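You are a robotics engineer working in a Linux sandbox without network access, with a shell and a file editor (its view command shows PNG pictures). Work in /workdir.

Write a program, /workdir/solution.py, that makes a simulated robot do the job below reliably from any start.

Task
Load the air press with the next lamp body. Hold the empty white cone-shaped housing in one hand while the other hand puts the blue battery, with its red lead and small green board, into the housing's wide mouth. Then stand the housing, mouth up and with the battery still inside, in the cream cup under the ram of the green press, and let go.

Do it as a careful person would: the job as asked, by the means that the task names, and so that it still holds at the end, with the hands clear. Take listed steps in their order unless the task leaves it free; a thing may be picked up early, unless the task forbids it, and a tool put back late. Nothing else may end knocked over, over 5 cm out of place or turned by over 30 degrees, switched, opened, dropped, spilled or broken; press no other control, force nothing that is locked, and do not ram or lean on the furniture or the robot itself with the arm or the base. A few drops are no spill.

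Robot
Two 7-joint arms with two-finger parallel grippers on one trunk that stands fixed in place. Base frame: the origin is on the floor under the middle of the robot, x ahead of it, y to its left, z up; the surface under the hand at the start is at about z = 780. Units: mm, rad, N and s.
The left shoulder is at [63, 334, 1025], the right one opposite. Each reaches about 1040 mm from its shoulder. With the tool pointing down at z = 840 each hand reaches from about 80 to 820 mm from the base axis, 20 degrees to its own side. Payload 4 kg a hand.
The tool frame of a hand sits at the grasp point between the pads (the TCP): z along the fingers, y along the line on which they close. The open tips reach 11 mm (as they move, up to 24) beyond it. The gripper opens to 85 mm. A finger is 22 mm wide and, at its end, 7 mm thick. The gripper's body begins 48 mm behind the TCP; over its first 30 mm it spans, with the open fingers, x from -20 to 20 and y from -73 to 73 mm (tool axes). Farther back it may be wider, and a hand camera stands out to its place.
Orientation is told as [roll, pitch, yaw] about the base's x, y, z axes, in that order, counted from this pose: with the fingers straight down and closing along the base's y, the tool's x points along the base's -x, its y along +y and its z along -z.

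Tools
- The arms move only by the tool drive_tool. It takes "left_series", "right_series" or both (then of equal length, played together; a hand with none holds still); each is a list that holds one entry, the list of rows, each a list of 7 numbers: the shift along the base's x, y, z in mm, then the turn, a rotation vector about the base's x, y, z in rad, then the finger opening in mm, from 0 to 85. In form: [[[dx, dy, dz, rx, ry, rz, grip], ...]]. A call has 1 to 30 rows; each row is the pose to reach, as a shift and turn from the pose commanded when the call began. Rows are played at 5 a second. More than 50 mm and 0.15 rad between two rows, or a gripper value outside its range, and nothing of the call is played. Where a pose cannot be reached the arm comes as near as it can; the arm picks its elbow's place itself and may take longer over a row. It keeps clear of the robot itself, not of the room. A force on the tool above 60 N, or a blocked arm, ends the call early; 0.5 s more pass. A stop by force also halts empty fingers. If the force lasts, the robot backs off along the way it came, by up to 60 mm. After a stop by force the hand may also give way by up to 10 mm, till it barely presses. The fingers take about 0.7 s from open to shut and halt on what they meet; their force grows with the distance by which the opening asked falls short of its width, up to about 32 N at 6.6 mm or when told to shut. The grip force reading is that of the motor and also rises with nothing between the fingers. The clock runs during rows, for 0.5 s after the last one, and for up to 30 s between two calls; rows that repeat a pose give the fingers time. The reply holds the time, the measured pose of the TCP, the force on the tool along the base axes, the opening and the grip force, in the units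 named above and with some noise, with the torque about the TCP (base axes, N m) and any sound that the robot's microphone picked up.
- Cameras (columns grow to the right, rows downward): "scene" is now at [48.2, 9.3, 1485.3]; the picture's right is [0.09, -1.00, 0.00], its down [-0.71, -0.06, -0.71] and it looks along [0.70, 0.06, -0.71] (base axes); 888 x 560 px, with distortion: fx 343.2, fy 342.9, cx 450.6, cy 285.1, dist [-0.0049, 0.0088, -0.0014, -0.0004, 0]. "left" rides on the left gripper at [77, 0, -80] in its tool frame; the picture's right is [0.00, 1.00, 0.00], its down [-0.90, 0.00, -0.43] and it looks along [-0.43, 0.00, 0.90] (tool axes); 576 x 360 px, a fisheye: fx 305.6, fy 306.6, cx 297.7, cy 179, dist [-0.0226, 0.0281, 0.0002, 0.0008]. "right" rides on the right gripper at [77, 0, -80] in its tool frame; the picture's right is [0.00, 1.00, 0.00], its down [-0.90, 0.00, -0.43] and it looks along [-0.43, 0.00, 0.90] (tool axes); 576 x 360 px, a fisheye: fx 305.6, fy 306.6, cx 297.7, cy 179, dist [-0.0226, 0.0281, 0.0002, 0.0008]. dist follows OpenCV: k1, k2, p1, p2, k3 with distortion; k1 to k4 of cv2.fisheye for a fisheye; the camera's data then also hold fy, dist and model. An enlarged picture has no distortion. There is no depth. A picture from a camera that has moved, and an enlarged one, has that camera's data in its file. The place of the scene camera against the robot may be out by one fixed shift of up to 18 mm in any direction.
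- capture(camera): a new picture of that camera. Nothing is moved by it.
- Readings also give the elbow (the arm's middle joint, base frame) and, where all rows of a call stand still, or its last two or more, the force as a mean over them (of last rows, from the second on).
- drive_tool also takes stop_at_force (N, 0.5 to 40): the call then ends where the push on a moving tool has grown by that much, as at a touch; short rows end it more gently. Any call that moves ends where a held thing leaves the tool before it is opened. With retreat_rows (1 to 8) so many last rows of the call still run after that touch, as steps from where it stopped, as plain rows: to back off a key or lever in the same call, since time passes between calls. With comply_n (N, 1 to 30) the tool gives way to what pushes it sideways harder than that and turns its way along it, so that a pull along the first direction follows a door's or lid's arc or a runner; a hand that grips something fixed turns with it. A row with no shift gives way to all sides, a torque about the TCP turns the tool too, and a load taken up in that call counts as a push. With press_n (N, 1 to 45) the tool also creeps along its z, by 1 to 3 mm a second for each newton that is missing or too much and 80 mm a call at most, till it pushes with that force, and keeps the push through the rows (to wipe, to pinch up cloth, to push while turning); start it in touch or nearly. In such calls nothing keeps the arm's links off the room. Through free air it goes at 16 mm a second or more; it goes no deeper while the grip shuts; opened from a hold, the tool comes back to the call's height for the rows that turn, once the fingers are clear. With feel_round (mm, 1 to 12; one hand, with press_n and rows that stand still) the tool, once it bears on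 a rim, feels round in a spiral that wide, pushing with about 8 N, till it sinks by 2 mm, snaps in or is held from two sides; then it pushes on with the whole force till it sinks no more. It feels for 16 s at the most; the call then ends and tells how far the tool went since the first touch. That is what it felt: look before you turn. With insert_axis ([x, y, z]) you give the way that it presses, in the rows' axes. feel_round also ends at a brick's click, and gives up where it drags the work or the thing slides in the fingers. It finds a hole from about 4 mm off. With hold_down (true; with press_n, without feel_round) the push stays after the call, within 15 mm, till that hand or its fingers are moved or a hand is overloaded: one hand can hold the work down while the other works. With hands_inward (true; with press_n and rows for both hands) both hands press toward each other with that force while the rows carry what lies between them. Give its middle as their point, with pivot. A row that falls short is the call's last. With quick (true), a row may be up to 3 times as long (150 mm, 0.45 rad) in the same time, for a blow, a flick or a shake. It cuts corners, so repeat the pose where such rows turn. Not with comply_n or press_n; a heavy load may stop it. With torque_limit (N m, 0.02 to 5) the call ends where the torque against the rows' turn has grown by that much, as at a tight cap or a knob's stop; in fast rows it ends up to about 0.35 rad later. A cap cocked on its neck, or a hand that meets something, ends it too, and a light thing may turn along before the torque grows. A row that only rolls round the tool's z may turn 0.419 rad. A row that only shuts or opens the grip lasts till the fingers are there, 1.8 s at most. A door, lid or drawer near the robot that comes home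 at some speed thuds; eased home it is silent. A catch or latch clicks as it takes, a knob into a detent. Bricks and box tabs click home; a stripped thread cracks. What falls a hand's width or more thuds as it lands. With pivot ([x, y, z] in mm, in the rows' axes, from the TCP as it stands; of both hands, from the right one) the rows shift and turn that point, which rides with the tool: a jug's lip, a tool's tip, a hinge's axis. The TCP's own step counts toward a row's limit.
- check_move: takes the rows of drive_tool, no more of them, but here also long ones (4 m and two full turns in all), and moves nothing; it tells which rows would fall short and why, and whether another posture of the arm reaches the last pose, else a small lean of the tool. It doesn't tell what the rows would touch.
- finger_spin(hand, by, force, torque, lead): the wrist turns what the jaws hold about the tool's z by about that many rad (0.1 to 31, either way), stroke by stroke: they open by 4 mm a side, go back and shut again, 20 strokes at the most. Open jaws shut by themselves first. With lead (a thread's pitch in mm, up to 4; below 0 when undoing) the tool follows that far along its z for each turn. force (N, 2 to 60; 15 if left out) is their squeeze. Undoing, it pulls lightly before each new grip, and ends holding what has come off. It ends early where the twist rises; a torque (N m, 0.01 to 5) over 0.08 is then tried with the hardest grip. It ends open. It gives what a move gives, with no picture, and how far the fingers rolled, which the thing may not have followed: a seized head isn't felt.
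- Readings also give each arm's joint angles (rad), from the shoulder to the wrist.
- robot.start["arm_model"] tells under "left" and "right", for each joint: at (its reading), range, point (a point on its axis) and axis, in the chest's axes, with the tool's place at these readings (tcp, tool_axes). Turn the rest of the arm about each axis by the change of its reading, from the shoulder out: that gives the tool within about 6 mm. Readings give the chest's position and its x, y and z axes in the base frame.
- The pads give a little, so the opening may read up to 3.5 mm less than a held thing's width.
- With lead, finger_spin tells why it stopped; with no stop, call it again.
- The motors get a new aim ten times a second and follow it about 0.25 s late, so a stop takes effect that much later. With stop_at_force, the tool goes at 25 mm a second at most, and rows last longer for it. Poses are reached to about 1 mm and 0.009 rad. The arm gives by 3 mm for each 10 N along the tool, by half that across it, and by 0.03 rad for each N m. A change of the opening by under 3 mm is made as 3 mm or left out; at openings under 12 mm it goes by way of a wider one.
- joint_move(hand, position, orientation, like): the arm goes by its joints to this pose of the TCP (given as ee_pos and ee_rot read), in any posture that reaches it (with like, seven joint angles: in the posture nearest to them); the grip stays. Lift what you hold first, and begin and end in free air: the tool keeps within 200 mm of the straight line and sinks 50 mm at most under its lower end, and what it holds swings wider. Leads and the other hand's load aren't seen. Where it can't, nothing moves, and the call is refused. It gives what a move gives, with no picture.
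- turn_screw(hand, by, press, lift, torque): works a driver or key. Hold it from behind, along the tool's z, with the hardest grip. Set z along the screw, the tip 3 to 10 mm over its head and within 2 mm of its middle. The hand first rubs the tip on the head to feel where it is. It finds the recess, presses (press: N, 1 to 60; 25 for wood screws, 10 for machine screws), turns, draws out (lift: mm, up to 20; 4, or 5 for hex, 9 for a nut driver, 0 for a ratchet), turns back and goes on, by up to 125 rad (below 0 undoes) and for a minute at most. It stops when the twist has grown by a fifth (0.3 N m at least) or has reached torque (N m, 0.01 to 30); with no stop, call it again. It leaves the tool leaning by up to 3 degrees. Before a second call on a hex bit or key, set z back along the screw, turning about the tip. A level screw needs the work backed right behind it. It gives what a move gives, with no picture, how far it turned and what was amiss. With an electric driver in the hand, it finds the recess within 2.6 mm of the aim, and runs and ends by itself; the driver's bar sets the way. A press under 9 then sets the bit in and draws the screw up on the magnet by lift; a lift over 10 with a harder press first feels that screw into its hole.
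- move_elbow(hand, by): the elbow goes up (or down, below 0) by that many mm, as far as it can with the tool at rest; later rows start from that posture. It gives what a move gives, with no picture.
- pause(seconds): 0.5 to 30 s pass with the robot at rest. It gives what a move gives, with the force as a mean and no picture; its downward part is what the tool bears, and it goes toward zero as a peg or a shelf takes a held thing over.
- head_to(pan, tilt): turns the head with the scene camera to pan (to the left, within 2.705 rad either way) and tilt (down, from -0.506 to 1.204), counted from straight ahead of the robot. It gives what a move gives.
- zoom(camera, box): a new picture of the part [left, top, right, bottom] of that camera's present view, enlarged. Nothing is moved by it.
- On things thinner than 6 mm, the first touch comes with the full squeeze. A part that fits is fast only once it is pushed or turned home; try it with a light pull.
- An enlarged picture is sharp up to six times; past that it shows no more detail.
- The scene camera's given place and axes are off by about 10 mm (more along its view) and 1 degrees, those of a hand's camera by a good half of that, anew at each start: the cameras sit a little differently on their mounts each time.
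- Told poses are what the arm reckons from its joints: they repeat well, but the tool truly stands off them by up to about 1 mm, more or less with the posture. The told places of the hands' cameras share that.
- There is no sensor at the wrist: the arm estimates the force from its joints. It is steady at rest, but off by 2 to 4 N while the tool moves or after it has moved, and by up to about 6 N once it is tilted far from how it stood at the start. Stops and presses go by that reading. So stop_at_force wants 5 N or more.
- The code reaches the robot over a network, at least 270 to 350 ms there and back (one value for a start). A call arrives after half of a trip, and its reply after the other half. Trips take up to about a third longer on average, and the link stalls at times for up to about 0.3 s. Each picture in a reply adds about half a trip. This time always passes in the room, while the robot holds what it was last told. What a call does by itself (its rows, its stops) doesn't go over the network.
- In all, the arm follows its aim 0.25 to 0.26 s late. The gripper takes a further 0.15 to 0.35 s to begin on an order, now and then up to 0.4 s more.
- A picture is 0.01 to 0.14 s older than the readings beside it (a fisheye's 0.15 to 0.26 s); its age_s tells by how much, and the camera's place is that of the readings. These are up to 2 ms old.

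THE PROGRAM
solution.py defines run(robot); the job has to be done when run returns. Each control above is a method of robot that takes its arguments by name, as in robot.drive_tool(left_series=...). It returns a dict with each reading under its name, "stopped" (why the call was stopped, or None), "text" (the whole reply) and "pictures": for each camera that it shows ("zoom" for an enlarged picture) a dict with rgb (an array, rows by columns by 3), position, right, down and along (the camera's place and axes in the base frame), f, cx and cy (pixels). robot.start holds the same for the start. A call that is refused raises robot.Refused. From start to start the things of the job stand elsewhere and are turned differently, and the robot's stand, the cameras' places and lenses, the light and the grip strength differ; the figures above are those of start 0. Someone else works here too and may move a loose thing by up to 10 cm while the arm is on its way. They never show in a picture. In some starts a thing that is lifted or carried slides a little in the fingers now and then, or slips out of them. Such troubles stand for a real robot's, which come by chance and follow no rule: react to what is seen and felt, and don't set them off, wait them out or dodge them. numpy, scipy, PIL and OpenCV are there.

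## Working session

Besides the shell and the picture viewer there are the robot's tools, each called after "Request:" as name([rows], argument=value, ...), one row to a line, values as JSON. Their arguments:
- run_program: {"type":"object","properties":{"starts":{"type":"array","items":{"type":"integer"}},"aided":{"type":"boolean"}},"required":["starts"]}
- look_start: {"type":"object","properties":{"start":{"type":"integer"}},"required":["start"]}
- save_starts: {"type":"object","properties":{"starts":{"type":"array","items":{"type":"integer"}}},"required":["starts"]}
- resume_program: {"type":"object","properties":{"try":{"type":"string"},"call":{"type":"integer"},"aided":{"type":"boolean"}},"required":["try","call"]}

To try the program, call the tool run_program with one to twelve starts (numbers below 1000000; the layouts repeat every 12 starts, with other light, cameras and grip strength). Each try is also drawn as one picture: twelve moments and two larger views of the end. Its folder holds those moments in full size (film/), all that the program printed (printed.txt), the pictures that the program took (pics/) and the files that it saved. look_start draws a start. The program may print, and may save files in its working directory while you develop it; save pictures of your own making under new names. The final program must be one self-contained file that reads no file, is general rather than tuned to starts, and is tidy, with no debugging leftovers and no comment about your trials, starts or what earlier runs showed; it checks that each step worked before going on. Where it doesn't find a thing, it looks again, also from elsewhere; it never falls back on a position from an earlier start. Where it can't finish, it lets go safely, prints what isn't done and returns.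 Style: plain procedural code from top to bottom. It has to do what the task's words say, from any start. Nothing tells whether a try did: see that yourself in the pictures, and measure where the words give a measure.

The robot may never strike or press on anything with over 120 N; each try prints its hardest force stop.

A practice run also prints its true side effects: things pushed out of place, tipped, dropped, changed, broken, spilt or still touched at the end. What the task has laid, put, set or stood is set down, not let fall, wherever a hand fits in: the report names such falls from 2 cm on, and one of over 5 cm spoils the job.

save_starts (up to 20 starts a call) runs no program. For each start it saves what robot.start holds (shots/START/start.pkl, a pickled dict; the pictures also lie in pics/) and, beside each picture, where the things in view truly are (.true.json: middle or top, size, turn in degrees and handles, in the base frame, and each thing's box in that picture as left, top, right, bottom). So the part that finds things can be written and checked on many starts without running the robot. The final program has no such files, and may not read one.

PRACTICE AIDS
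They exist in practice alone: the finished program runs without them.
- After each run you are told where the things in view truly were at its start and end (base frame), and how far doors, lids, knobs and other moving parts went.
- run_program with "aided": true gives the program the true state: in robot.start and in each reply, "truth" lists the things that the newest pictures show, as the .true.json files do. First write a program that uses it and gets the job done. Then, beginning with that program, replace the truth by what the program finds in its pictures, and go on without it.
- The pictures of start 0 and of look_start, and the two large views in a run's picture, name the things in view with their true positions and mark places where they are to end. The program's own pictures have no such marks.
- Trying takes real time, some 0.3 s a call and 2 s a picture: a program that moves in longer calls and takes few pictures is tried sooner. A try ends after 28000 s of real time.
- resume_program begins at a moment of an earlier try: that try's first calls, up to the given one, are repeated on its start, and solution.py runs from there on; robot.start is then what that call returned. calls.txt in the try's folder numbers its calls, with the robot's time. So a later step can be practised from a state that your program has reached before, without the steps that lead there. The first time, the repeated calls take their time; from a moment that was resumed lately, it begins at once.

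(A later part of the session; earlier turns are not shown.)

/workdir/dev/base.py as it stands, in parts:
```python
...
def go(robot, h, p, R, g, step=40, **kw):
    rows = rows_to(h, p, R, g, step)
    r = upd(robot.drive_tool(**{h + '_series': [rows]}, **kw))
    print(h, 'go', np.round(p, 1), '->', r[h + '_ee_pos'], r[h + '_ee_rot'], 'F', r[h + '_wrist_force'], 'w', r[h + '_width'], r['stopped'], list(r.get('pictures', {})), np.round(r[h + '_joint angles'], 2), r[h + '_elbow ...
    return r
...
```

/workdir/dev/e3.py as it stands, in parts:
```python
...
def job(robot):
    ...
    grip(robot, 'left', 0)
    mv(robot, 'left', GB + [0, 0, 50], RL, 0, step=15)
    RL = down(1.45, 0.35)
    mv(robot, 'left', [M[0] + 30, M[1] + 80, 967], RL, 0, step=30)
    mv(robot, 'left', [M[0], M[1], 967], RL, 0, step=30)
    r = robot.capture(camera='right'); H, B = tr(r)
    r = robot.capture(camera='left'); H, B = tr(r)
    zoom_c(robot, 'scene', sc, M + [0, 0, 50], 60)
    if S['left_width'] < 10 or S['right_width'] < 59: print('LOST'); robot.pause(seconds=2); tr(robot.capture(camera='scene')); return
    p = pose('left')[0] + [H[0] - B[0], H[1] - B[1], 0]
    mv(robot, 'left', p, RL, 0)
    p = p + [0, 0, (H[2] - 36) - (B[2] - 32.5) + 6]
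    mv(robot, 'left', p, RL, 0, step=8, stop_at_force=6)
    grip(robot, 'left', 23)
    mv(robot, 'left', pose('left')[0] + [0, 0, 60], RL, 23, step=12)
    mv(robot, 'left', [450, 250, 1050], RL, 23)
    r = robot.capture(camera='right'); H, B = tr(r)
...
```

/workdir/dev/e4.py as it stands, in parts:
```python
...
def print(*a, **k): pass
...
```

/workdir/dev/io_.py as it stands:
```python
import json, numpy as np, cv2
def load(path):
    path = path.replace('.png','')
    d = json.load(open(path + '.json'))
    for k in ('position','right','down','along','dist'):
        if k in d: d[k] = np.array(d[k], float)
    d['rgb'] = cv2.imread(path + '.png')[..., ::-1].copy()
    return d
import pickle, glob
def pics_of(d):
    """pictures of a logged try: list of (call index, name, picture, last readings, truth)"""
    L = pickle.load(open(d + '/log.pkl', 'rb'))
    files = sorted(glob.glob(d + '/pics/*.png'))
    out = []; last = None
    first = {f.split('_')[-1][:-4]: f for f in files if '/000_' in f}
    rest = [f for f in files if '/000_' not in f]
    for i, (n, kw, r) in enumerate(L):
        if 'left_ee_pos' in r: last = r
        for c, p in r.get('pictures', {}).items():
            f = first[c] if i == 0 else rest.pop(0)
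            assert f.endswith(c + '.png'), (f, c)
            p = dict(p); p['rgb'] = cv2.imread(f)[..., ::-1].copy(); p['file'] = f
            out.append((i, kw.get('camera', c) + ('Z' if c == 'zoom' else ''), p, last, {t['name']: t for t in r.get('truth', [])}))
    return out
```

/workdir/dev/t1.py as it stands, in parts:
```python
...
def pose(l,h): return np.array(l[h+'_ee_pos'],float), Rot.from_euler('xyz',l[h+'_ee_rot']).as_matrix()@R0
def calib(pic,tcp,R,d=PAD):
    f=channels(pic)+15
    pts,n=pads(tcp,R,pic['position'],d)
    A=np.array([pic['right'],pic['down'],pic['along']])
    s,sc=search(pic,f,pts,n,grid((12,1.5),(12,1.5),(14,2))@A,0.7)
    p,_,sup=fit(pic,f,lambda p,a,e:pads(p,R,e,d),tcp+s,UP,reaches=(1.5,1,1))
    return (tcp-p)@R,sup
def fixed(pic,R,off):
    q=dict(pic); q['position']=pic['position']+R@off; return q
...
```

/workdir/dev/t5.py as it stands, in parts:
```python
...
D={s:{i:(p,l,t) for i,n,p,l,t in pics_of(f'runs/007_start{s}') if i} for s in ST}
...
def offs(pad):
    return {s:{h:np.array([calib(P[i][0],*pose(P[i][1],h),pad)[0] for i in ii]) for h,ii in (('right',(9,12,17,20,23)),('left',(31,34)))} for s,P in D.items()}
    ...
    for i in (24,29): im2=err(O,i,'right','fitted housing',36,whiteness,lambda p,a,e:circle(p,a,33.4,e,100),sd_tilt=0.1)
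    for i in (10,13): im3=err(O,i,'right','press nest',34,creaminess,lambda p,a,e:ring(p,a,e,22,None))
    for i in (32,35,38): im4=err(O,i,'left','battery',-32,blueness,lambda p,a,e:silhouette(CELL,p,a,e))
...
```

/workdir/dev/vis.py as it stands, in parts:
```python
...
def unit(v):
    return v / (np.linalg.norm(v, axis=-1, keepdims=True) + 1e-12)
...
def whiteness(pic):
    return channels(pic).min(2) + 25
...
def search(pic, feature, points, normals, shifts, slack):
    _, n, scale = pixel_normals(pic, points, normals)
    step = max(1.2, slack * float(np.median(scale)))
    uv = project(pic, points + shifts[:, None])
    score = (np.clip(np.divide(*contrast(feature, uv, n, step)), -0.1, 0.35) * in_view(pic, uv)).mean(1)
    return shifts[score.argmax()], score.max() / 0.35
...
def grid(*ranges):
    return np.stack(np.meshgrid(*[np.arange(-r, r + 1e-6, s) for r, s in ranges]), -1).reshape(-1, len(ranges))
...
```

View /tmp/m.png

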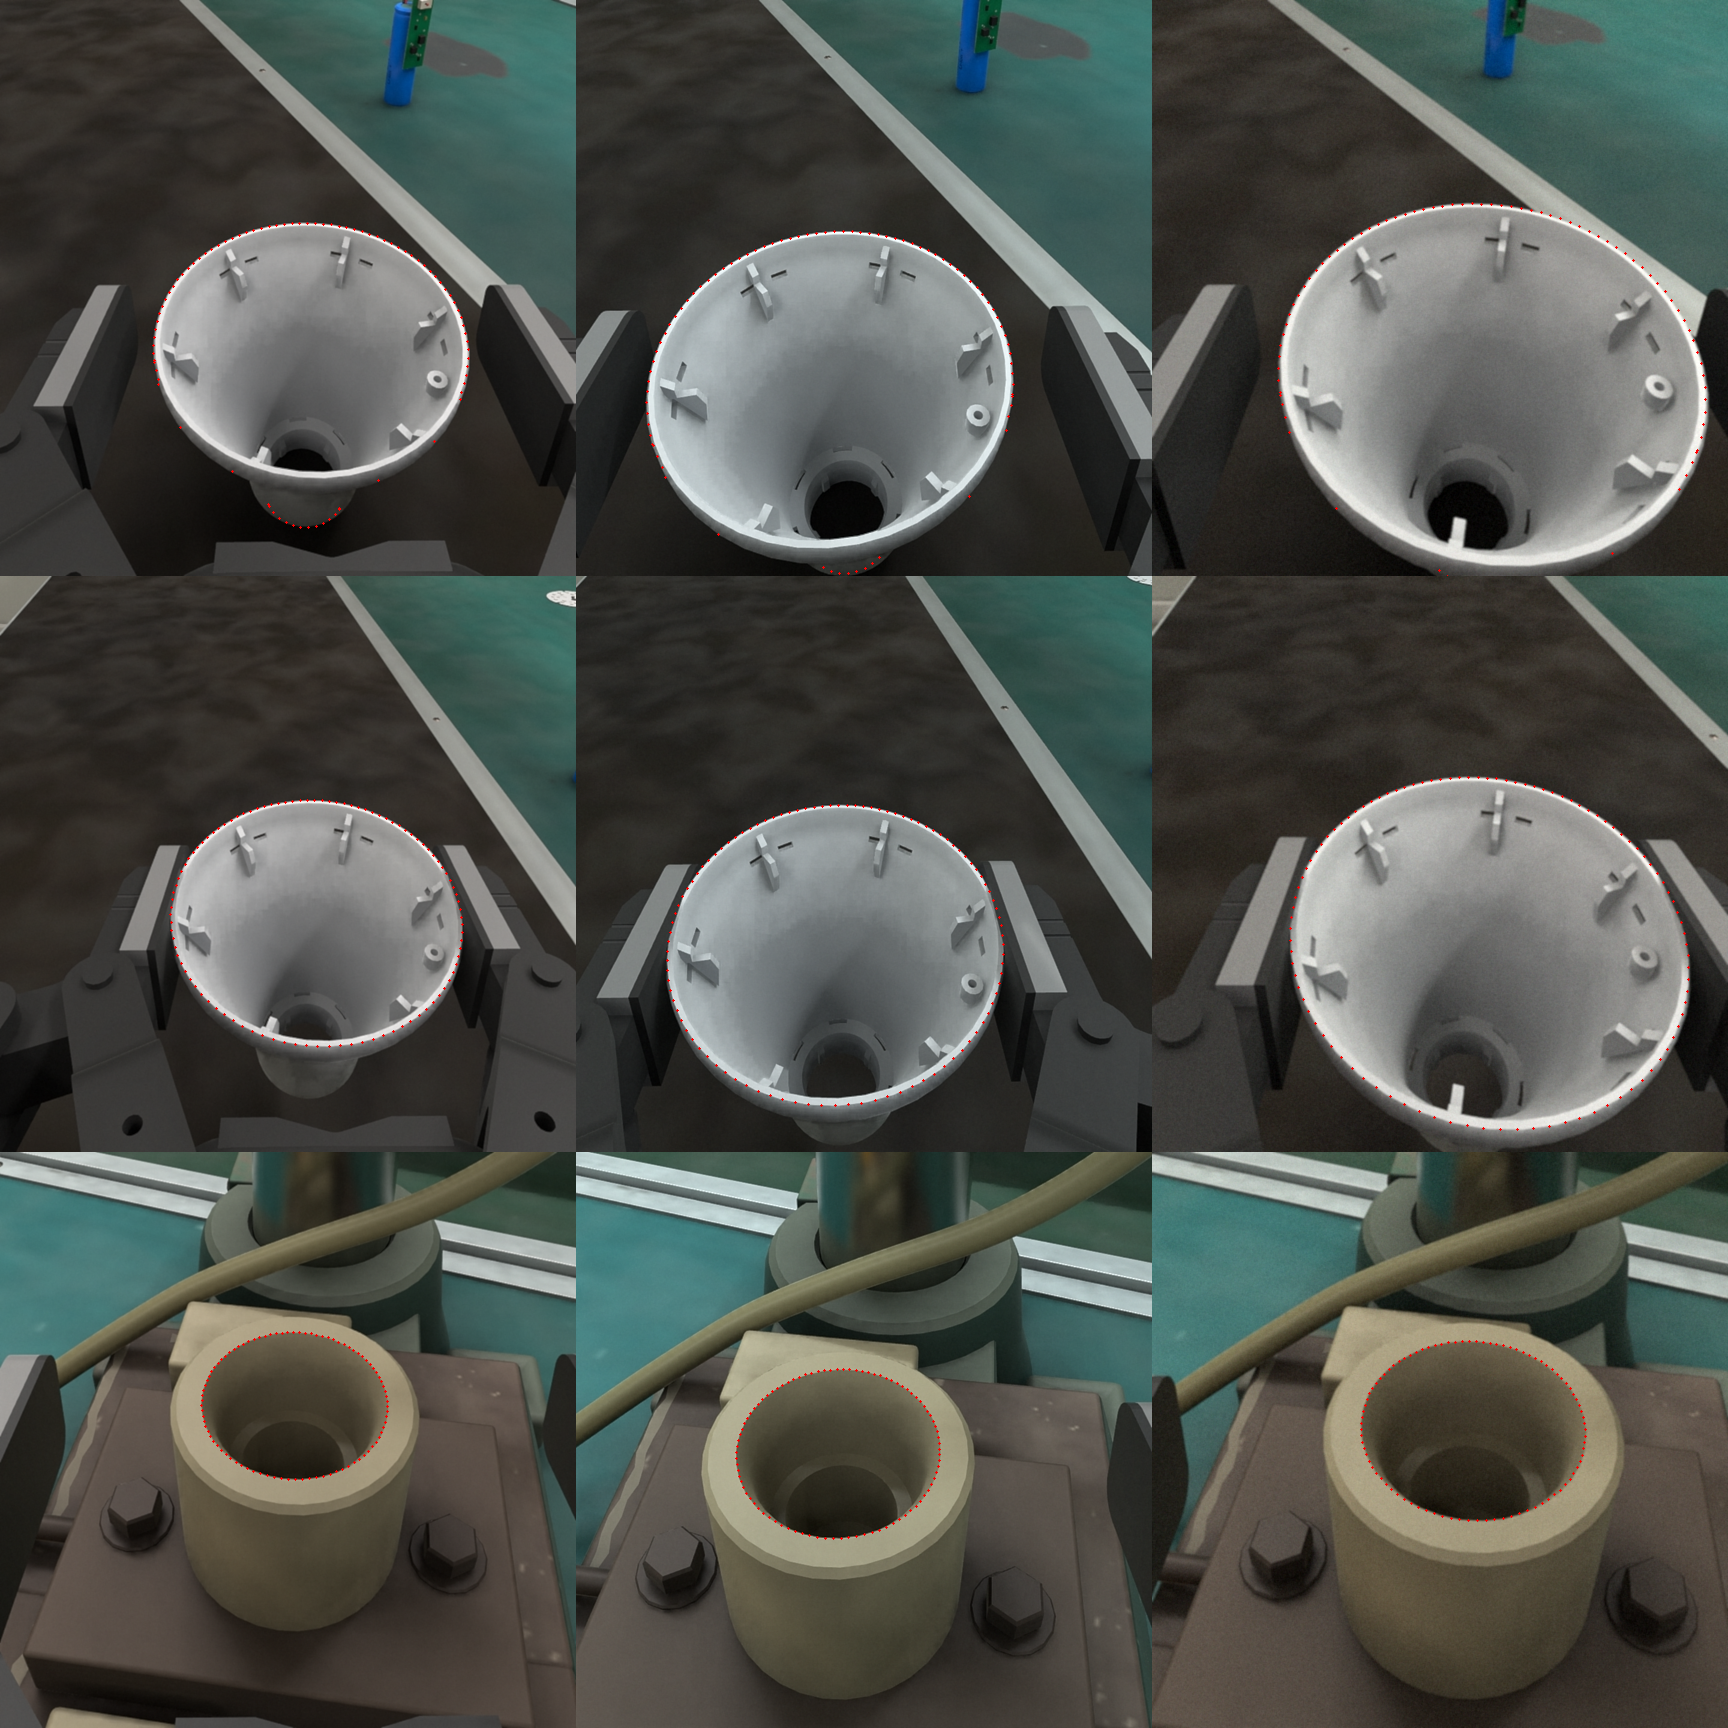

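```bash
cd /workdir; cat > dev/t6.py <<'E'
import sys,time; sys.path.insert(0,'dev')
from t5 import *
PAD.update(z0=-26,z1=9,x=10.7)
def oval(c,ax,e,y,a,b,n=100):
    v=unit(y-(y@ax)*ax); u=np.cross(v,ax)
    t=np.arange(n)[:,None]*2*np.pi/n
    radial=b*np.cos(t)*u+a*np.sin(t)*v; tang=-b*np.sin(t)*u+a*np.cos(t)*v
    pts=c+radial; nn=unit(np.cross(pts-e,tang))
    return pts,nn*np.sign(np.sum(nn*radial,1,keepdims=True))
O=offs(PAD)
V=[]
for s,P in D.items(): V.append((s,np.median(O[s]['right'],0),*P[29]))
for s in range(1,13):
    P={(i,n):(p,l,t) for i,n,p,l,t in pics_of(f'runs/006_start{s}')}
    off=np.median([calib(P[i,'right'][0],*pose(P[i,'right'][1],'right'))[0] for i in (6,10,12)],0)
    V+=[(s,off,*P[i,'right']) for i in (17,39)]
for da,b in ((0.2,33.4),(0.4,33.4)):
  E=[]
  for s,off,p,l,t in V:
    tcp,R=pose(l,'right'); q=fixed(p,R,off); w=l['right_width']
    hd=unit(np.cross(UP,R[:,1])); F=np.array([hd,np.cross(UP,hd),UP])
    H=np.array(t['fitted housing']['centre']); f=whiteness(q)
    ol=lambda c,ax,e:oval(c,ax,e,R[:,1],w/2+da,b)
    g=tcp+9*UP
    sh,sc=search(q,f,*ol(g,UP,q['position']),grid((10,1),(3,.5),(8,1))@F,0.5)
    a,ax,sup=fit(q,f,ol,g+sh,UP,sd_tilt=0.1,reaches=(2,1.5,1,.7))
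    E.append([s,w,l['right_grasp_force'],*(F@(a-36*ax-H)),*np.degrees(F@ax)[:2],t['fitted housing']['tilt'],sup*10,*(F@(a-tcp)),*(F@(H-tcp))])
  E=np.array(E); print(da,b,E[:6].mean(0),E[:6].std(0),E[6:].mean(0),E[6:].std(0),sep='\n')
  if da==0.2: print(E)
E
python3 dev/t6.py
```

```text
0.2
33.4
[  5.7  62.8  20.6   0.1   0.4   0.3   0.7  -0.7   1.2  10.    1.6  -0.6   9.    1.1  -0.6 -27.3]
[3.3 0.2 2.4 0.9 1.6 0.5 0.4 1.3 0.9 0.  1.2 1.  0.6 0.6 0.3 0.4]
[  6.5  62.8  19.3  -0.1   0.4   0.9  -0.4  -0.5   1.    9.9   0.3  -0.1   9.7   0.6  -0.2 -27.3]
[3.5 0.4 2.6 1.  0.8 0.8 1.  0.8 0.9 0.3 1.1 0.7 0.9 0.6 0.6 0.5]
[[  1.   63.1  17.7   0.4  -0.7  -0.4   0.4  -1.    0.   10.    1.8  -2.3   8.2   1.1  -0.9 -27.4]
 [  3.   62.8  22.2  -0.9   2.2   0.5   1.2  -1.2   1.   10.    1.2   0.6   9.5   1.4  -0.8 -27. ]
 [  4.   62.9  21.5   1.3   0.1   0.5   0.5  -0.6   1.   10.    2.1  -0.7   9.1   0.4  -0.3 -27.4]
 [  7.   62.8  22.9  -1.1  -0.6   1.    0.7   1.4   1.   10.   -0.6  -0.3  10.    0.1  -0.5 -27. ]
 [  8.   62.9  16.9   0.   -1.4   0.5   0.1   0.3   1.   10.    1.7  -1.5   8.3   1.6  -0.2 -28.2]
 [ 11.   62.3  22.5   1.1   2.8  -0.2   1.2  -2.9   3.   10.    3.5   0.2   8.7   1.7  -0.8 -27. ]
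 [  1.   63.1  17.7   0.5  -0.    0.6   0.3  -1.1   0.   10.    1.1  -0.8   8.8   0.4  -0.1 -27.8]
 [  1.   63.1  18.   -1.3   1.1   0.5   0.1  -1.1   0.   10.   -0.1   1.3   9.1   1.2   0.9 -27.4]
 [  2.   61.6  15.   -2.9   0.1   3.    0.7  -0.1   1.    9.1  -2.5  -0.9  12.1  -0.1  -0.9 -26.9]
 [  2.   61.6  15.4  -1.7  -0.    3.1   0.7  -0.3   1.    9.1  -1.3   0.3  12.3  -0.    0.5 -26.8]
 [  3.   62.8  22.3  -0.4   2.4   0.8   1.1  -1.4   2.   10.    1.5   0.2  10.    1.2  -1.4 -26.8]
 [  3.   62.8  22.1  -0.2   1.    0.5   0.4  -1.5   2.   10.    2.7  -0.9   9.6   2.6  -0.9 -26.9]
 [  4.   62.9  21.9   1.    0.1   0.7  -0.4  -1.3   0.   10.    0.8  -0.9   9.5   0.1  -0.2 -27.2]
 [  4.   62.9  21.4  -0.4   0.9  -0.1  -0.1  -1.3   0.   10.    0.1  -0.6   9.1   0.6  -0.7 -26.8]
 [  5.   63.2  16.9   0.9   0.6   0.2   0.3  -0.1   1.   10.    0.9   0.4   8.7  -0.2  -0.1 -27.5]
 [  5.   63.2  17.6  -0.6  -0.7   1.1  -0.3  -0.4   0.   10.    0.7  -0.7   8.8   1.6   0.3 -28.3]
 [  6.   63.2  19.7   0.5  -0.5  -0.3  -0.2  -0.9   0.   10.    1.   -0.9   9.4   0.6   0.2 -26.3]
 [  6.   63.2  19.4  -0.8   0.1   0.5   0.1  -1.3   1.   10.    0.4  -0.3   9.3   1.2   0.4 -27.2]
 [  7.   62.8  23.   -0.4  -0.3   0.9  -0.4   1.    1.   10.   -0.3   0.2  10.1   0.4  -0.1 -26.8]
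 [  7.   62.8  22.4   0.5   0.8   1.   -0.2   0.7   0.   10.    1.1   0.9  10.7   0.8  -0.3 -26.3]
 [  8.   62.5  16.4  -0.1  -0.8   0.7  -0.1  -0.2   0.   10.1  -0.1  -1.    8.5   0.    0.  -28.2]
 [  8.   62.5  15.8  -1.7  -0.4   1.1   0.1  -0.5   1.    9.9  -1.4   0.2   9.5   0.2   0.9 -27.6]
 [  9.   63.2  18.2   1.    0.6   0.5   0.2  -0.3   1.   10.    1.4   0.7   9.4   0.3   0.3 -27.1]
 [  9.   62.8  17.1  -0.8  -0.4   1.1  -1.2  -0.3   2.   10.   -0.7   0.1   9.6   0.9   0.6 -27.5]
 [ 10.   62.9  21.5  -0.    0.4   1.7  -0.5   0.5   0.   10.   -0.1   0.4  10.3   0.2  -0.4 -27.4]
 [ 10.   62.9  22.1   0.7   0.6   1.8  -0.4   1.    1.   10.    1.4   0.7  10.3   0.9  -0.4 -27.5]
 [ 11.   62.3  22.5   1.4   2.5   0.9  -1.9  -1.4   2.   10.    0.7   0.7   9.5   0.5  -0.9 -27.4]
 [ 11.   62.3  22.    0.6   1.    0.5  -2.   -1.5   2.   10.    0.6  -1.6   9.6   1.2  -1.6 -26.9]
 [ 12.   63.2  18.1   0.8   0.2   0.7  -2.5  -0.2   2.   10.   -0.7   0.3   8.7   0.1   0.2 -28. ]
 [ 12.   62.7  17.5   0.7   0.2   1.4  -3.3  -0.6   3.   10.   -0.8  -0.5   9.5   0.5  -0.3 -27.8]]
0.4
33.4
[  5.7  62.8  20.6   0.7   0.4  -0.2   0.2  -0.7   1.2  10.    2.   -0.6   8.4   1.1  -0.6 -27.3]
[3.3 0.2 2.4 0.9 1.6 0.5 0.4 1.3 0.9 0.  1.2 1.  0.7 0.6 0.3 0.4]
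[  6.5  62.8  19.3   0.5   0.4   0.5  -0.8  -0.5   1.    9.9   0.6  -0.1   9.2   0.6  -0.2 -27.3]
[3.5 0.4 2.6 1.  0.8 0.8 1.1 0.8 0.9 0.2 1.1 0.7 0.9 0.6 0.6 0.5]
```

```bash
cd /workdir; cat > dev/main.py <<'E'
"""Put the battery into the lamp housing and stand the housing in the cup of the air press.

The right hand holds the housing from the side, the left hand takes the battery from above.
Things are found by laying their outlines over the pictures. Units are mm, rad and N.
A pose is a pair: for a thing its foot and its axis, for a hand its TCP and its axes as columns.
"""
import cv2
import numpy as np
from scipy.optimize import least_squares
from scipy.spatial.transform import Rotation

UP = np.array([0.0, 0.0, 1.0])
TABLE = 780.0
BENCH = ((250, 1000), (-650, 650))

# The robot.
TOOL_AT_ZERO = np.diag([-1.0, 1.0, -1.0])
SHOULDER = {"left": np.array([63, 334, 1025]), "right": np.array([63, -334, 1025])}
POSTURE = {"left": [0.26, 0.92, -0.08, 1.11, 0.07, 1.11, -1.9], "right": [-0.25, 1.1, -0.3, 2.1, 0.9, -1.2, 0.4]}
WRIST = 310            # from the TCP back to the middle of the wrist
SPAN = (285, 712)      # from the shoulder to the wrist
OPEN = 85

# Where and how the hands work.
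TRAVEL_HEIGHT = TABLE + 200
MEETING = np.array([450.0, 0.0, TABLE + 30])    # the housing's foot while it takes the battery
MEETING_HEADING = 1.45
PRESS_HEADING = 0.35
DIP = 0.17             # of the right hand's fingers below level
LEAN = 0.35            # of the left hand from upright

# The things. Profiles are radius and height; lying is the slope of the axis and the foot's height.
HOUSING = {
    "name": "housing", "hand": "right", "shade": "white", "height": 72.0, "patch": 60, "lying": (0.30, 11.8),
    "profile": np.array([(12.4, 0), (12.4, 9), (16.2, 14), (17.4, 24), (18.8, 30), (20.2, 36), (22.1, 42),
                         (24.3, 48), (27.0, 54), (29.9, 60), (32.6, 66), (33.6, 69), (33.5, 72)]),
    "support": 0.7, "lookout": (55, 0, -100), "ready": OPEN, "shut": 57, "held": (59, 70),
}
BATTERY = {
    "name": "battery", "hand": "left", "shade": "blue", "height": 65.0, "patch": 30, "lying": (0.0, 9.3),
    "profile": np.array([(9.3, 0.2), (9.3, 64.8)]),
    "support": 0.45, "lookout": (0, 0, -120), "ready": 48, "shut": 0, "held": (12, 34),
}
RIM, SQUEEZED_RIM = 33.4, 31.75    # the thin housing goes a little oval in the grip
# Points on the battery's red lead and white plug: toward the board, sideways, and up.
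LEAD = np.array([(-7, 6, 72), (-2, 7, 73), (2.5, 6.5, 73), (7, 5, 73), (10, 4, 72)])
PLUG = np.array([(11, -2, 74), (11, 2, 74), (13, -2, 74), (13, 2, 74)])
CUP_BORE, CUP_RING, CUP_DEPTH, CUP_HEIGHT = 22.5, 29.5, 33.0, 124.0


class Stuck(Exception):
    """The job cannot be taken further."""


# ---------------------------------------------------------------- geometry

def unit(v):
    return v / (np.linalg.norm(v, axis=-1, keepdims=True) + 1e-12)


def level(heading):
    return np.array([np.cos(heading), np.sin(heading), 0.0])


def across(axis):
    u = unit(np.cross(axis, [0.3, 0.8, 0.52]))
    return u, np.cross(axis, u)


def grid(*ranges):
    """All combinations of steps, from pairs of half width and step."""
    steps = [np.arange(-half, half + 1e-6, step) for half, step in ranges]
    return np.stack(np.meshgrid(*steps), -1).reshape(-1, len(ranges))


def turned(vector):
    return Rotation.from_rotvec(vector).as_matrix()


def righting(axis):
    """The least turn that stands this axis upright."""
    return turned(unit(np.cross(axis, UP)) * np.arccos(np.clip(axis[2], -1, 1)))


def side_axes(axis, forward, dip=DIP):
    """Tool axes for a grip across a thing, with the camera toward its top."""
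    x, z = np.cos(dip) * axis + np.sin(dip) * forward, np.cos(dip) * forward - np.sin(dip) * axis
    return np.column_stack([x, np.cross(z, x), z])


def end_axes(axis, side, lean=LEAN):
    """Tool axes for a grip over a thing's top, leaning to the side where the camera is."""
    x, z = np.cos(lean) * side - np.sin(lean) * axis, -np.cos(lean) * axis - np.sin(lean) * side
    return np.column_stack([x, np.cross(z, x), z])


# ---------------------------------------------------------------- outlines: points and outward normals

def oval(centre, axis, eye, radius, narrow=None, way=None, count=90):
    """A ring about the axis; it may have the smaller radius narrow along one way."""
    v = across(axis)[0] if way is None else unit(way - (way @ axis) * axis)
    u, v = radius * np.cross(v, axis), (narrow or radius) * v
    angle = np.arange(count)[:, None] * 2 * np.pi / count
    radial = np.cos(angle) * u + np.sin(angle) * v
    normals = unit(np.cross(centre + radial - eye, np.cos(angle) * v - np.sin(angle) * u))
    return centre + radial, normals * np.sign(np.sum(normals * radial, 1, keepdims=True))


def silhouette(profile, foot, axis, eye):
    """The outer edge of a round body as seen from the eye."""
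    h = np.linspace(profile[0, 1], profile[-1, 1], 40)
    r = np.interp(h, profile[:, 1], profile[:, 0])
    slope = np.gradient(r, h)
    eye_height = (eye - foot) @ axis
    toward = eye - foot - eye_height * axis
    cosine = (r + slope * (eye_height - h)) / (np.linalg.norm(toward) + 1e-6)
    ok = np.abs(cosine) < 1
    parts = [oval(foot + h[i] * axis, axis, eye, r[i], count=int(3 * r[i])) for i in (0, -1)]
    for side in (-1, 1):
        radial = (np.outer(cosine[ok], unit(toward))
                  + np.outer(side * np.sqrt(1 - cosine[ok] ** 2), np.cross(axis, unit(toward))))
        parts.append((foot + np.outer(h[ok], axis) + r[ok, None] * radial, unit(radial - np.outer(slope[ok], axis))))
    points, normals = (np.vstack(part) for part in zip(*parts))
    rays = points[:, None] - foot + np.arange(-80, 80, 1.0)[:, None] * unit(points - eye)[:, None]
    along = rays @ axis
    off = np.linalg.norm(rays - along[..., None] * axis, axis=-1)
    clear = (off > np.interp(along, profile[:, 1], profile[:, 0], 0, 0) - 0.25).all(1)
    return points[clear], normals[clear]


def outline_of(thing):
    return lambda foot, axis, eye: silhouette(thing["profile"], foot, axis, eye)


def cup_outline(mouth, axis, eye):
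    """Both edges of the bright ring on top of the cup."""
    inner, outer = oval(mouth, axis, eye, CUP_BORE), oval(mouth, axis, eye, CUP_RING, count=30)
    return np.vstack([inner[0], outer[0]]), np.vstack([-inner[1], outer[1]])


def pad_outline(tcp, axes, eye):
    """The edges of the open fingers that a hand's camera sees."""
    lines = [((10.7, 43.6, -25), (10.7, 43.6, 8), 12), ((10.7, 50, -25), (10.7, 50, 8), 12),
             ((10.7, 44.6, 9), (10.7, 49, 9), 8), ((10.7, 44.6, -26), (10.7, 49, -26), 5),
             ((7.7, 42.6, 9), (-5.7, 42.6, 9), 8), ((-10.7, 42.6, -21), (-10.7, 42.6, 4), 8)]
    points, tangents = [], []
    for mirror in ([1, 1, 1], [1, -1, 1]):
        for start, end, count in lines:
            points += list(tcp + (np.linspace(start, end, count) * mirror) @ axes.T)
            tangents += [axes @ (np.subtract(end, start) * mirror)] * count
    return np.array(points), unit(np.cross(tangents, np.array(points) - eye))


# ---------------------------------------------------------------- pictures

def project(pic, points):
    d = np.asarray(points, float) - pic["position"]
    x, y, z = d @ pic["right"], d @ pic["down"], d @ pic["along"]
    k = pic.get("dist")
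    if pic.get("model") == "fisheye":
        r = np.hypot(x, y) + 1e-9
        angle = np.arctan2(r, z)
        s = angle * np.polyval([k[3], k[2], k[1], k[0], 1], angle ** 2) / r
        x, y = x * s, y * s
    else:
        x, y = x / np.maximum(z, 1), y / np.maximum(z, 1)
        if k is not None:
            r2 = np.minimum(x * x + y * y, 4)
            s = np.polyval([k[4], k[1], k[0], 1], r2)
            x, y = (x * s + 2 * k[2] * x * y + k[3] * (r2 + 2 * x * x),
                    y * s + 2 * k[3] * x * y + k[2] * (r2 + 2 * y * y))
    return np.stack([pic["f"] * x + pic["cx"], pic.get("fy", pic["f"]) * y + pic["cy"]], -1)


def in_view(pic, uv):
    rows, columns = pic["rgb"].shape[:2]
    return (uv[..., 0] > 2) & (uv[..., 0] < columns - 3) & (uv[..., 1] > 2) & (uv[..., 1] < rows - 3)


def sample(image, uv):
    flat = uv.reshape(-1, 2)
    padded = np.vstack([flat, np.zeros((-len(flat) % 512, 2))]).astype(np.float32).reshape(-1, 512, 2)
    values = cv2.remap(image, padded, None, cv2.INTER_LINEAR, borderMode=cv2.BORDER_REPLICATE)
    return values.reshape((-1,) + image.shape[2:])[:len(flat)].reshape(uv.shape[:-1] + image.shape[2:])


def shade(pic, kind, blur=0.8):
    """An image of positive values that is high where the picture has this kind of colour."""
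    rgb = cv2.GaussianBlur(pic["rgb"].astype(np.float32), (0, 0), blur)
    r, g, b = rgb[..., 0], rgb[..., 1], rgb[..., 2]
    if kind == "white":
        return rgb.min(2) + 25
    if kind == "cream":
        return r + 25
    if kind == "blue":
        return np.clip(2 * (b - np.maximum(r, g)) / (b + 25), -0.1, 0.6) + 0.6
    if kind == "yellow":
        return np.clip((np.minimum(r, 1.4 * g) - b) / 150, 0, 1) + 0.3
    if kind == "red":
        return np.clip(2 * (r - g) / (r + 25), 0, 1)
    return rgb + 15


def patches(pic, kind, height, size):
    """Places on the bench where the picture holds a patch of this colour and size, strongest first."""
    x, y = np.meshgrid(*[np.arange(low, high, size / 8) for low, high in BENCH])
    points = np.stack([x, y, np.full_like(x, height)], -1)
    uv = project(pic, points)
    plan = np.log(sample(shade(pic, kind), uv))
    strength = cv2.GaussianBlur(plan, (0, 0), 2.5) - cv2.GaussianBlur(plan, (0, 0), 7)
    peaks = (strength == cv2.dilate(strength, np.ones((9, 9)))) & (strength > 0.08) & in_view(pic, uv)
    return list(points[peaks][np.argsort(-strength[peaks])])


def pixel_normals(pic, points, normals):
    """Where outline points lie in a picture, their normals there, and the pixels to a mm."""
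    uv = project(pic, points)
    tangent = unit(project(pic, points + 0.1 * np.cross(normals, unit(points - pic["position"]))) - uv)
    normal = np.stack([tangent[..., 1], -tangent[..., 0]], -1)
    scale = 10 * np.sum(normal * (project(pic, points + 0.1 * normals) - uv), -1)
    return uv, normal * np.sign(scale)[..., None], np.abs(scale) + 1e-6


def contrast(image, uv, step):
    """The fall in value across an outline, and the mean value there."""
    inner, outer = sample(image, uv - step), sample(image, uv + step)
    if image.ndim == 2:
        return inner - outer, (inner + outer) / 2
    return np.linalg.norm(inner - outer, axis=-1), (inner + outer).mean(-1) / 2


def scan(view, outline, poses, shifts, slack):
    """Try each pose at each shift; give the score, from 0 to 1, and the pose that suits the edges best."""
    pic, image = view
    best = (-1.0, *poses[0])
    for place, axis in poses:
        points, normals = outline(place, axis, pic["position"])
        _, normal, scale = pixel_normals(pic, points, normals)
        uv = project(pic, points + shifts[:, None])
        fall, value = contrast(image, uv, normal * max(1.2, slack * np.median(scale)))
        score = (np.clip(fall / value / 0.35, -0.3, 1) * in_view(pic, uv)).mean(1)
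        if score.max() > best[0]:
            best = (float(score.max()), place + shifts[score.argmax()], axis)
    return best


def edges(view, points, normals, reach):
    """The edge within reach of each outline point that is in view, and whether there is one."""
    pic, image = view
    uv, normal, scale = pixel_normals(pic, points, normals)
    width = max(3.0, reach * np.median(scale))
    steps = np.arange(-width, width + 0.01, 0.25)
    fall, value = contrast(image, uv[:, None] + steps[:, None] * normal[:, None], normal[:, None])
    fall = fall / value.mean(1, keepdims=True)
    best = (np.minimum(fall, 0.15 + 0.3 * fall) * np.exp(-0.7 * (steps / width) ** 2)).argmax(1)
    good = (fall[np.arange(len(best)), best] > 0.04) & (best > 0) & (best < len(steps) - 1)
    keep = in_view(pic, uv)
    return points[keep], (uv + steps[best, None] * normal)[keep], normal[keep], scale[keep], good[keep]


def fit(views, outline, place, axis, tilt=1e-4, reaches=(3, 2, 1.2, 0.8)):
    """Draw an outline onto the edges near it; give the pose and the share of the outline that they bear out."""
    first_place, first_axis, support = place, axis, 0.0
    for reach in reaches:
        found = [edges(view, *outline(place, axis, view[0]["position"]), reach) for view in views]
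        scale, good = (np.concatenate([part[i] for part in found]) for i in (3, 4))
        if good.sum() < 20:
            return place, axis, 0.0
        spin = np.array(across(axis)) / 50

        def misses(x):
            turn = turned(x[3:] @ spin)
            return np.concatenate([
                np.sum((project(view[0], place + x[:3] + (points - place) @ turn.T) - uv) * normal, 1)
                for view, (points, uv, normal, _, _) in zip(views, found)]) / scale

        def cost(x):
            miss = misses(x)[good] * 4 / reach
            return np.r_[np.sign(miss) * np.sqrt(np.log1p(miss ** 2)), (place + x[:3] - first_place) / 30,
                         (turned(x[3:] @ spin) @ axis - first_axis) / tilt]

        x = least_squares(cost, np.zeros(5), max_nfev=15).x
        support = float(np.mean(good & (np.abs(misses(x)) < np.maximum(0.6, 0.7 / scale))))
        place, axis = place + x[:3], turned(x[3:] @ spin) @ axis
    return place, axis, support


# ---------------------------------------------------------------- moving

def tool(rig, hand):
    turn = Rotation.from_euler("xyz", rig["now"][hand + "_ee_rot"]).as_matrix()
    return np.array(rig["now"][hand + "_ee_pos"], float), turn @ TOOL_AT_ZERO


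def way_to(rig, hand, place, axes):
    tcp, now = tool(rig, hand)
    return place - tcp, Rotation.from_matrix(axes @ now.T).as_rotvec()


def arrived(rig, hand, place, axes):
    shift, turn = way_to(rig, hand, place, axes)
    return np.linalg.norm(shift) < 4 and np.linalg.norm(turn) < 0.05


def drive(rig, hand, rows, **options):
    reply = rig["robot"].drive_tool(**{hand + "_series": [rows]}, **options)
    rig["now"].update(reply)
    return reply["stopped"]


def move(rig, hand, place, axes=None, step=25, **options):
    """Go straight to a pose, by step mm a row at most. Tells whether the hand got there."""
    axes = tool(rig, hand)[1] if axes is None else axes
    for _ in range(3):
        shift, turn = way_to(rig, hand, place, axes)
        count = int(max(1, np.ceil(np.linalg.norm(shift) / step), np.ceil(np.linalg.norm(turn) / 0.1)))
        rows = [[*(np.r_[shift, turn] * (i + 1) / count).tolist(), rig["grip"][hand]] for i in range(min(count, 30))]
        if drive(rig, hand, rows, **options):
            return False
        if count <= 30:
            break
    return arrived(rig, hand, place, axes)


def set_grip(rig, hand, width):
    rig["grip"][hand] = float(width)
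    drive(rig, hand, [[0, 0, 0, 0, 0, 0, float(width)]] * 2)


def swing(rig, hand, place, axes):
    """Go by the joints to a pose, in the arm's working posture."""
    orientation = Rotation.from_matrix(axes @ TOOL_AT_ZERO).as_euler("xyz").tolist()
    rig["now"].update(rig["robot"].joint_move(hand=hand, position=place.tolist(), orientation=orientation,
                                              like=POSTURE[hand]))


def travel(rig, hand, place, axes):
    """Go to a pose over the top of what stands on the bench. Tells whether the hand got there."""
    tcp, now = tool(rig, hand)
    shift, turn = way_to(rig, hand, place, axes)
    if np.linalg.norm(shift[:2]) > 60 or np.linalg.norm(turn) > 0.3:
        if tcp[2] < TRAVEL_HEIGHT - 5:
            move(rig, hand, nearest_in_reach(hand, np.r_[tcp[:2], TRAVEL_HEIGHT], now))
        above = nearest_in_reach(hand, np.r_[place[:2], max(place[2], TRAVEL_HEIGHT)], axes)
        if np.linalg.norm(turn) > 1.2 or not move(rig, hand, above, axes, step=35):
            swing(rig, hand, above, axes)
    return move(rig, hand, place, axes)


def span(hand, place, axes):
    return np.linalg.norm(place - WRIST * axes[:, 2] - SHOULDER[hand])


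def in_reach(hand, place, axes):
    return SPAN[0] < span(hand, place, axes) < SPAN[1] and place[0] - WRIST * axes[0, 2] > 200


def nearest_in_reach(hand, place, axes):
    """The place, drawn level toward the shoulder if the arm is too short for it."""
    for _ in range(40):
        if span(hand, place, axes) > SPAN[1] - 15:
            place = place + 5 * unit((SHOULDER[hand] - place) * [1, 1, 0])
    return place


def stand_by(rig, hand, number=0):
    """Take a hand to one of the places where it is out of the way and overlooks the bench."""
    if hand == "right":
        place, heading, dip = [((450, -200, 220), 1.1, 0.5), ((420, -380, 260), 0.7, 0.7)][number]
        axes = side_axes(UP, level(heading), dip)
    else:
        place, axes = [(450, 300, 280), (520, 120, 300)][number], end_axes(UP, level(MEETING_HEADING))
    travel(rig, hand, np.add(place, TABLE * UP), axes)


def holds(rig, thing):
    hand = thing["hand"]
    return rig["grip"][hand] == thing["shut"] and thing["held"][0] < rig["now"][hand + "_width"] < thing["held"][1]


# ---------------------------------------------------------------- looking

def measure_mount(rig, hand, pic):
    """Note how far a hand's camera sits off its told place, from where it sees its own open fingers."""
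    tcp, axes = tool(rig, hand)
    view = (pic, shade(pic, "any"))

    def outline(place, _, eye):
        return pad_outline(place, axes, eye)

    shifts = grid((15, 1.5), (15, 1.5), (18, 2)) @ np.array([pic["right"], pic["down"], pic["along"]])
    _, place, _ = scan(view, outline, [(tcp, UP)], shifts, 0.7)
    place, _, support = fit([view], outline, place, UP, reaches=(1.5, 1, 1))
    if support > 0.65:
        rig["mount"][hand].append((tcp - place) @ axes)


def corrected(rig, camera, pic):
    pic = dict(pic, **{key: np.array(pic[key], float) for key in ("position", "right", "down", "along")})
    if rig["mount"].get(camera):
        pic["position"] += tool(rig, camera)[1] @ np.median(rig["mount"][camera], 0)
    return pic


def picture(rig, camera):
    pic = rig["robot"].capture(camera=camera)["pictures"][camera]
    if camera != "scene" and rig["now"][camera + "_width"] > OPEN - 1:
        measure_mount(rig, camera, pic)
    return corrected(rig, camera, pic)


def close_up(rig, camera, pic, centre, radius):
    """An enlarged picture of what lies within a radius of a point."""
    rows, columns = pic["rgb"].shape[:2]
    half = np.clip(pic["f"] * radius / np.linalg.norm(centre - pic["position"]), 20, rows / 2 - 1)
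    u, v = np.clip(project(pic, centre), half, [columns - half, rows - half])
    box = [int(u - half), int(v - half), int(u + half), int(v + half)]
    return corrected(rig, camera, rig["robot"].zoom(camera=camera, box=box)["pictures"]["zoom"])


def at_height(pic, place, height):
    """The point at this height that the camera sees in line with a place."""
    eye = pic["position"]
    return eye + (place - eye) * (height - eye[2]) / (place[2] - eye[2])


def resting_poses(thing, middle, count):
    """The thing about this middle: standing, then lying in count directions."""
    slope, height = thing["lying"]
    poses = [(np.r_[middle[:2], TABLE], UP)]
    for heading in np.arange(count) * 2 * np.pi / count:
        axis = np.cos(slope) * level(heading) + np.sin(slope) * UP
        poses.append((np.r_[middle[:2] - axis[:2] * thing["height"] / 2, TABLE + height], axis))
    return poses


def match(pic, thing, middle):
    """The thing's pose on the bench near this middle, if the picture bears one out."""
    view, outline = (pic, shade(pic, thing["shade"])), outline_of(thing)
    standing, *lying = resting_poses(thing, middle, 24)
    best = None
    for poses, tilt, bonus in (([standing], 1e-4, 0.1), (lying, 0.1, 0.0)):
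        _, foot, axis = scan(view, outline, poses, grid((30, 3), (30, 3), (0, 1)), 2.5)
        place, axis, support = fit([view], outline, foot, axis, tilt, (5, 3, 2, 1.2))
        right_size = abs(place[2] - foot[2]) < 5 + 0.06 * np.linalg.norm(place - pic["position"])
        if support > thing["support"] and right_size and (best is None or support + bonus > best[0]):
            axis = unit(axis * [1, 1, 0]) * np.hypot(*poses[0][1][:2]) + poses[0][1][2] * UP
            best = (support + bonus, at_height(pic, place, foot[2]), axis)
    return best and best[1:]


def board_of(pic, foot, axis):
    """The battery's pose with its top end the right way round, and the way that its board faces."""
    red, white = shade(pic, "red", 3), np.log(shade(pic, "white", 3))
    ends = [(foot, axis)] + [(foot + BATTERY["height"] * axis, -axis)] * int(axis[2] < 0.5)
    best = None
    for foot, axis in ends:
        u, v = across(axis)
        for angle in np.arange(0, 2 * np.pi, 0.05):
            board = np.cos(angle) * u + np.sin(angle) * v
            frame = np.array([board, np.cross(axis, board), axis])
            score = (sample(red, project(pic, foot + LEAD @ frame)).mean()
                     + sample(white, project(pic, foot + PLUG @ frame)).mean())
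            if best is None or score > best[0]:
                best = (score, foot, axis, board)
    return best[1:]


def sight(rig, camera, thing, near=None):
    """Look for a thing on the bench with one camera; give its foot, its axis and the battery's board, or None."""
    pic = picture(rig, camera)
    view = (pic, shade(pic, thing["shade"]))
    spots = patches(pic, thing["shade"], TABLE + thing["height"] / 2, thing["patch"])
    if near is not None:
        spots = [spot for spot in spots if np.linalg.norm((spot - near)[:2]) < 170]
    shifts = grid((24, 4), (24, 4), (0, 1))
    guesses = [scan(view, outline_of(thing), resting_poses(thing, spot, 12), shifts, 3) for spot in spots[:14]]
    for score, foot, axis in sorted(guesses, key=lambda guess: -guess[0])[:3]:
        if score > 0.35:
            middle = foot + axis * thing["height"] / 2
            zoomed = close_up(rig, camera, pic, middle, 65)
            pose = match(zoomed, thing, at_height(pic, middle, TABLE + thing["height"] / 2))
            if pose:
                return board_of(zoomed, *pose) if thing is BATTERY else (*pose, None)
    return None


def find(rig, thing):
    """Look for a thing all over the bench, from one place after another."""
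    for number, pan in enumerate((-0.1, 0.4, -0.6)):
        if number:
            stand_by(rig, thing["hand"], number % 2)
        rig["robot"].head_to(pan=pan, tilt=0.8)
        seen = sight(rig, "scene", thing) or sight(rig, thing["hand"], thing)
        if seen:
            return seen
    raise Stuck("the %s was not found" % thing["name"])


def cup_near(rig, camera, pic, place, radius):
    """The middle of the cup's mouth within a radius of a place, or None."""
    zoomed = close_up(rig, camera, pic, place, radius + 35)
    view = (zoomed, shade(zoomed, "cream"))
    shifts = grid((radius, 2.5), (radius, 2.5), (0, 1))
    _, mouth, _ = scan(view, cup_outline, [(place, UP)], shifts, 2)
    mouth, _, support = fit([view], cup_outline, mouth, UP)
    right_size = abs(mouth[2] - place[2]) < 5 + 0.08 * np.linalg.norm(mouth - pic["position"])
    if support < 0.55 or not right_size:
        return None
    return mouth if camera != "scene" else at_height(zoomed, mouth, place[2])


def measure_cup(rig, mouth):
    """Look into the cup with the empty right hand, from afar and then from where it will hold the housing."""
    forward = level(PRESS_HEADING)
    axes = side_axes(UP, forward)
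    lookout = mouth - 140 * forward + 80 * UP
    travel(rig, "right", lookout, axes)
    mouth = cup_near(rig, "right", picture(rig, "right"), mouth, 60)
    if mouth is not None:
        move(rig, "right", mouth - 45 * forward + 42 * UP, axes)
        mouth = cup_near(rig, "right", picture(rig, "right"), mouth, 15)
        move(rig, "right", lookout, axes)
    return mouth


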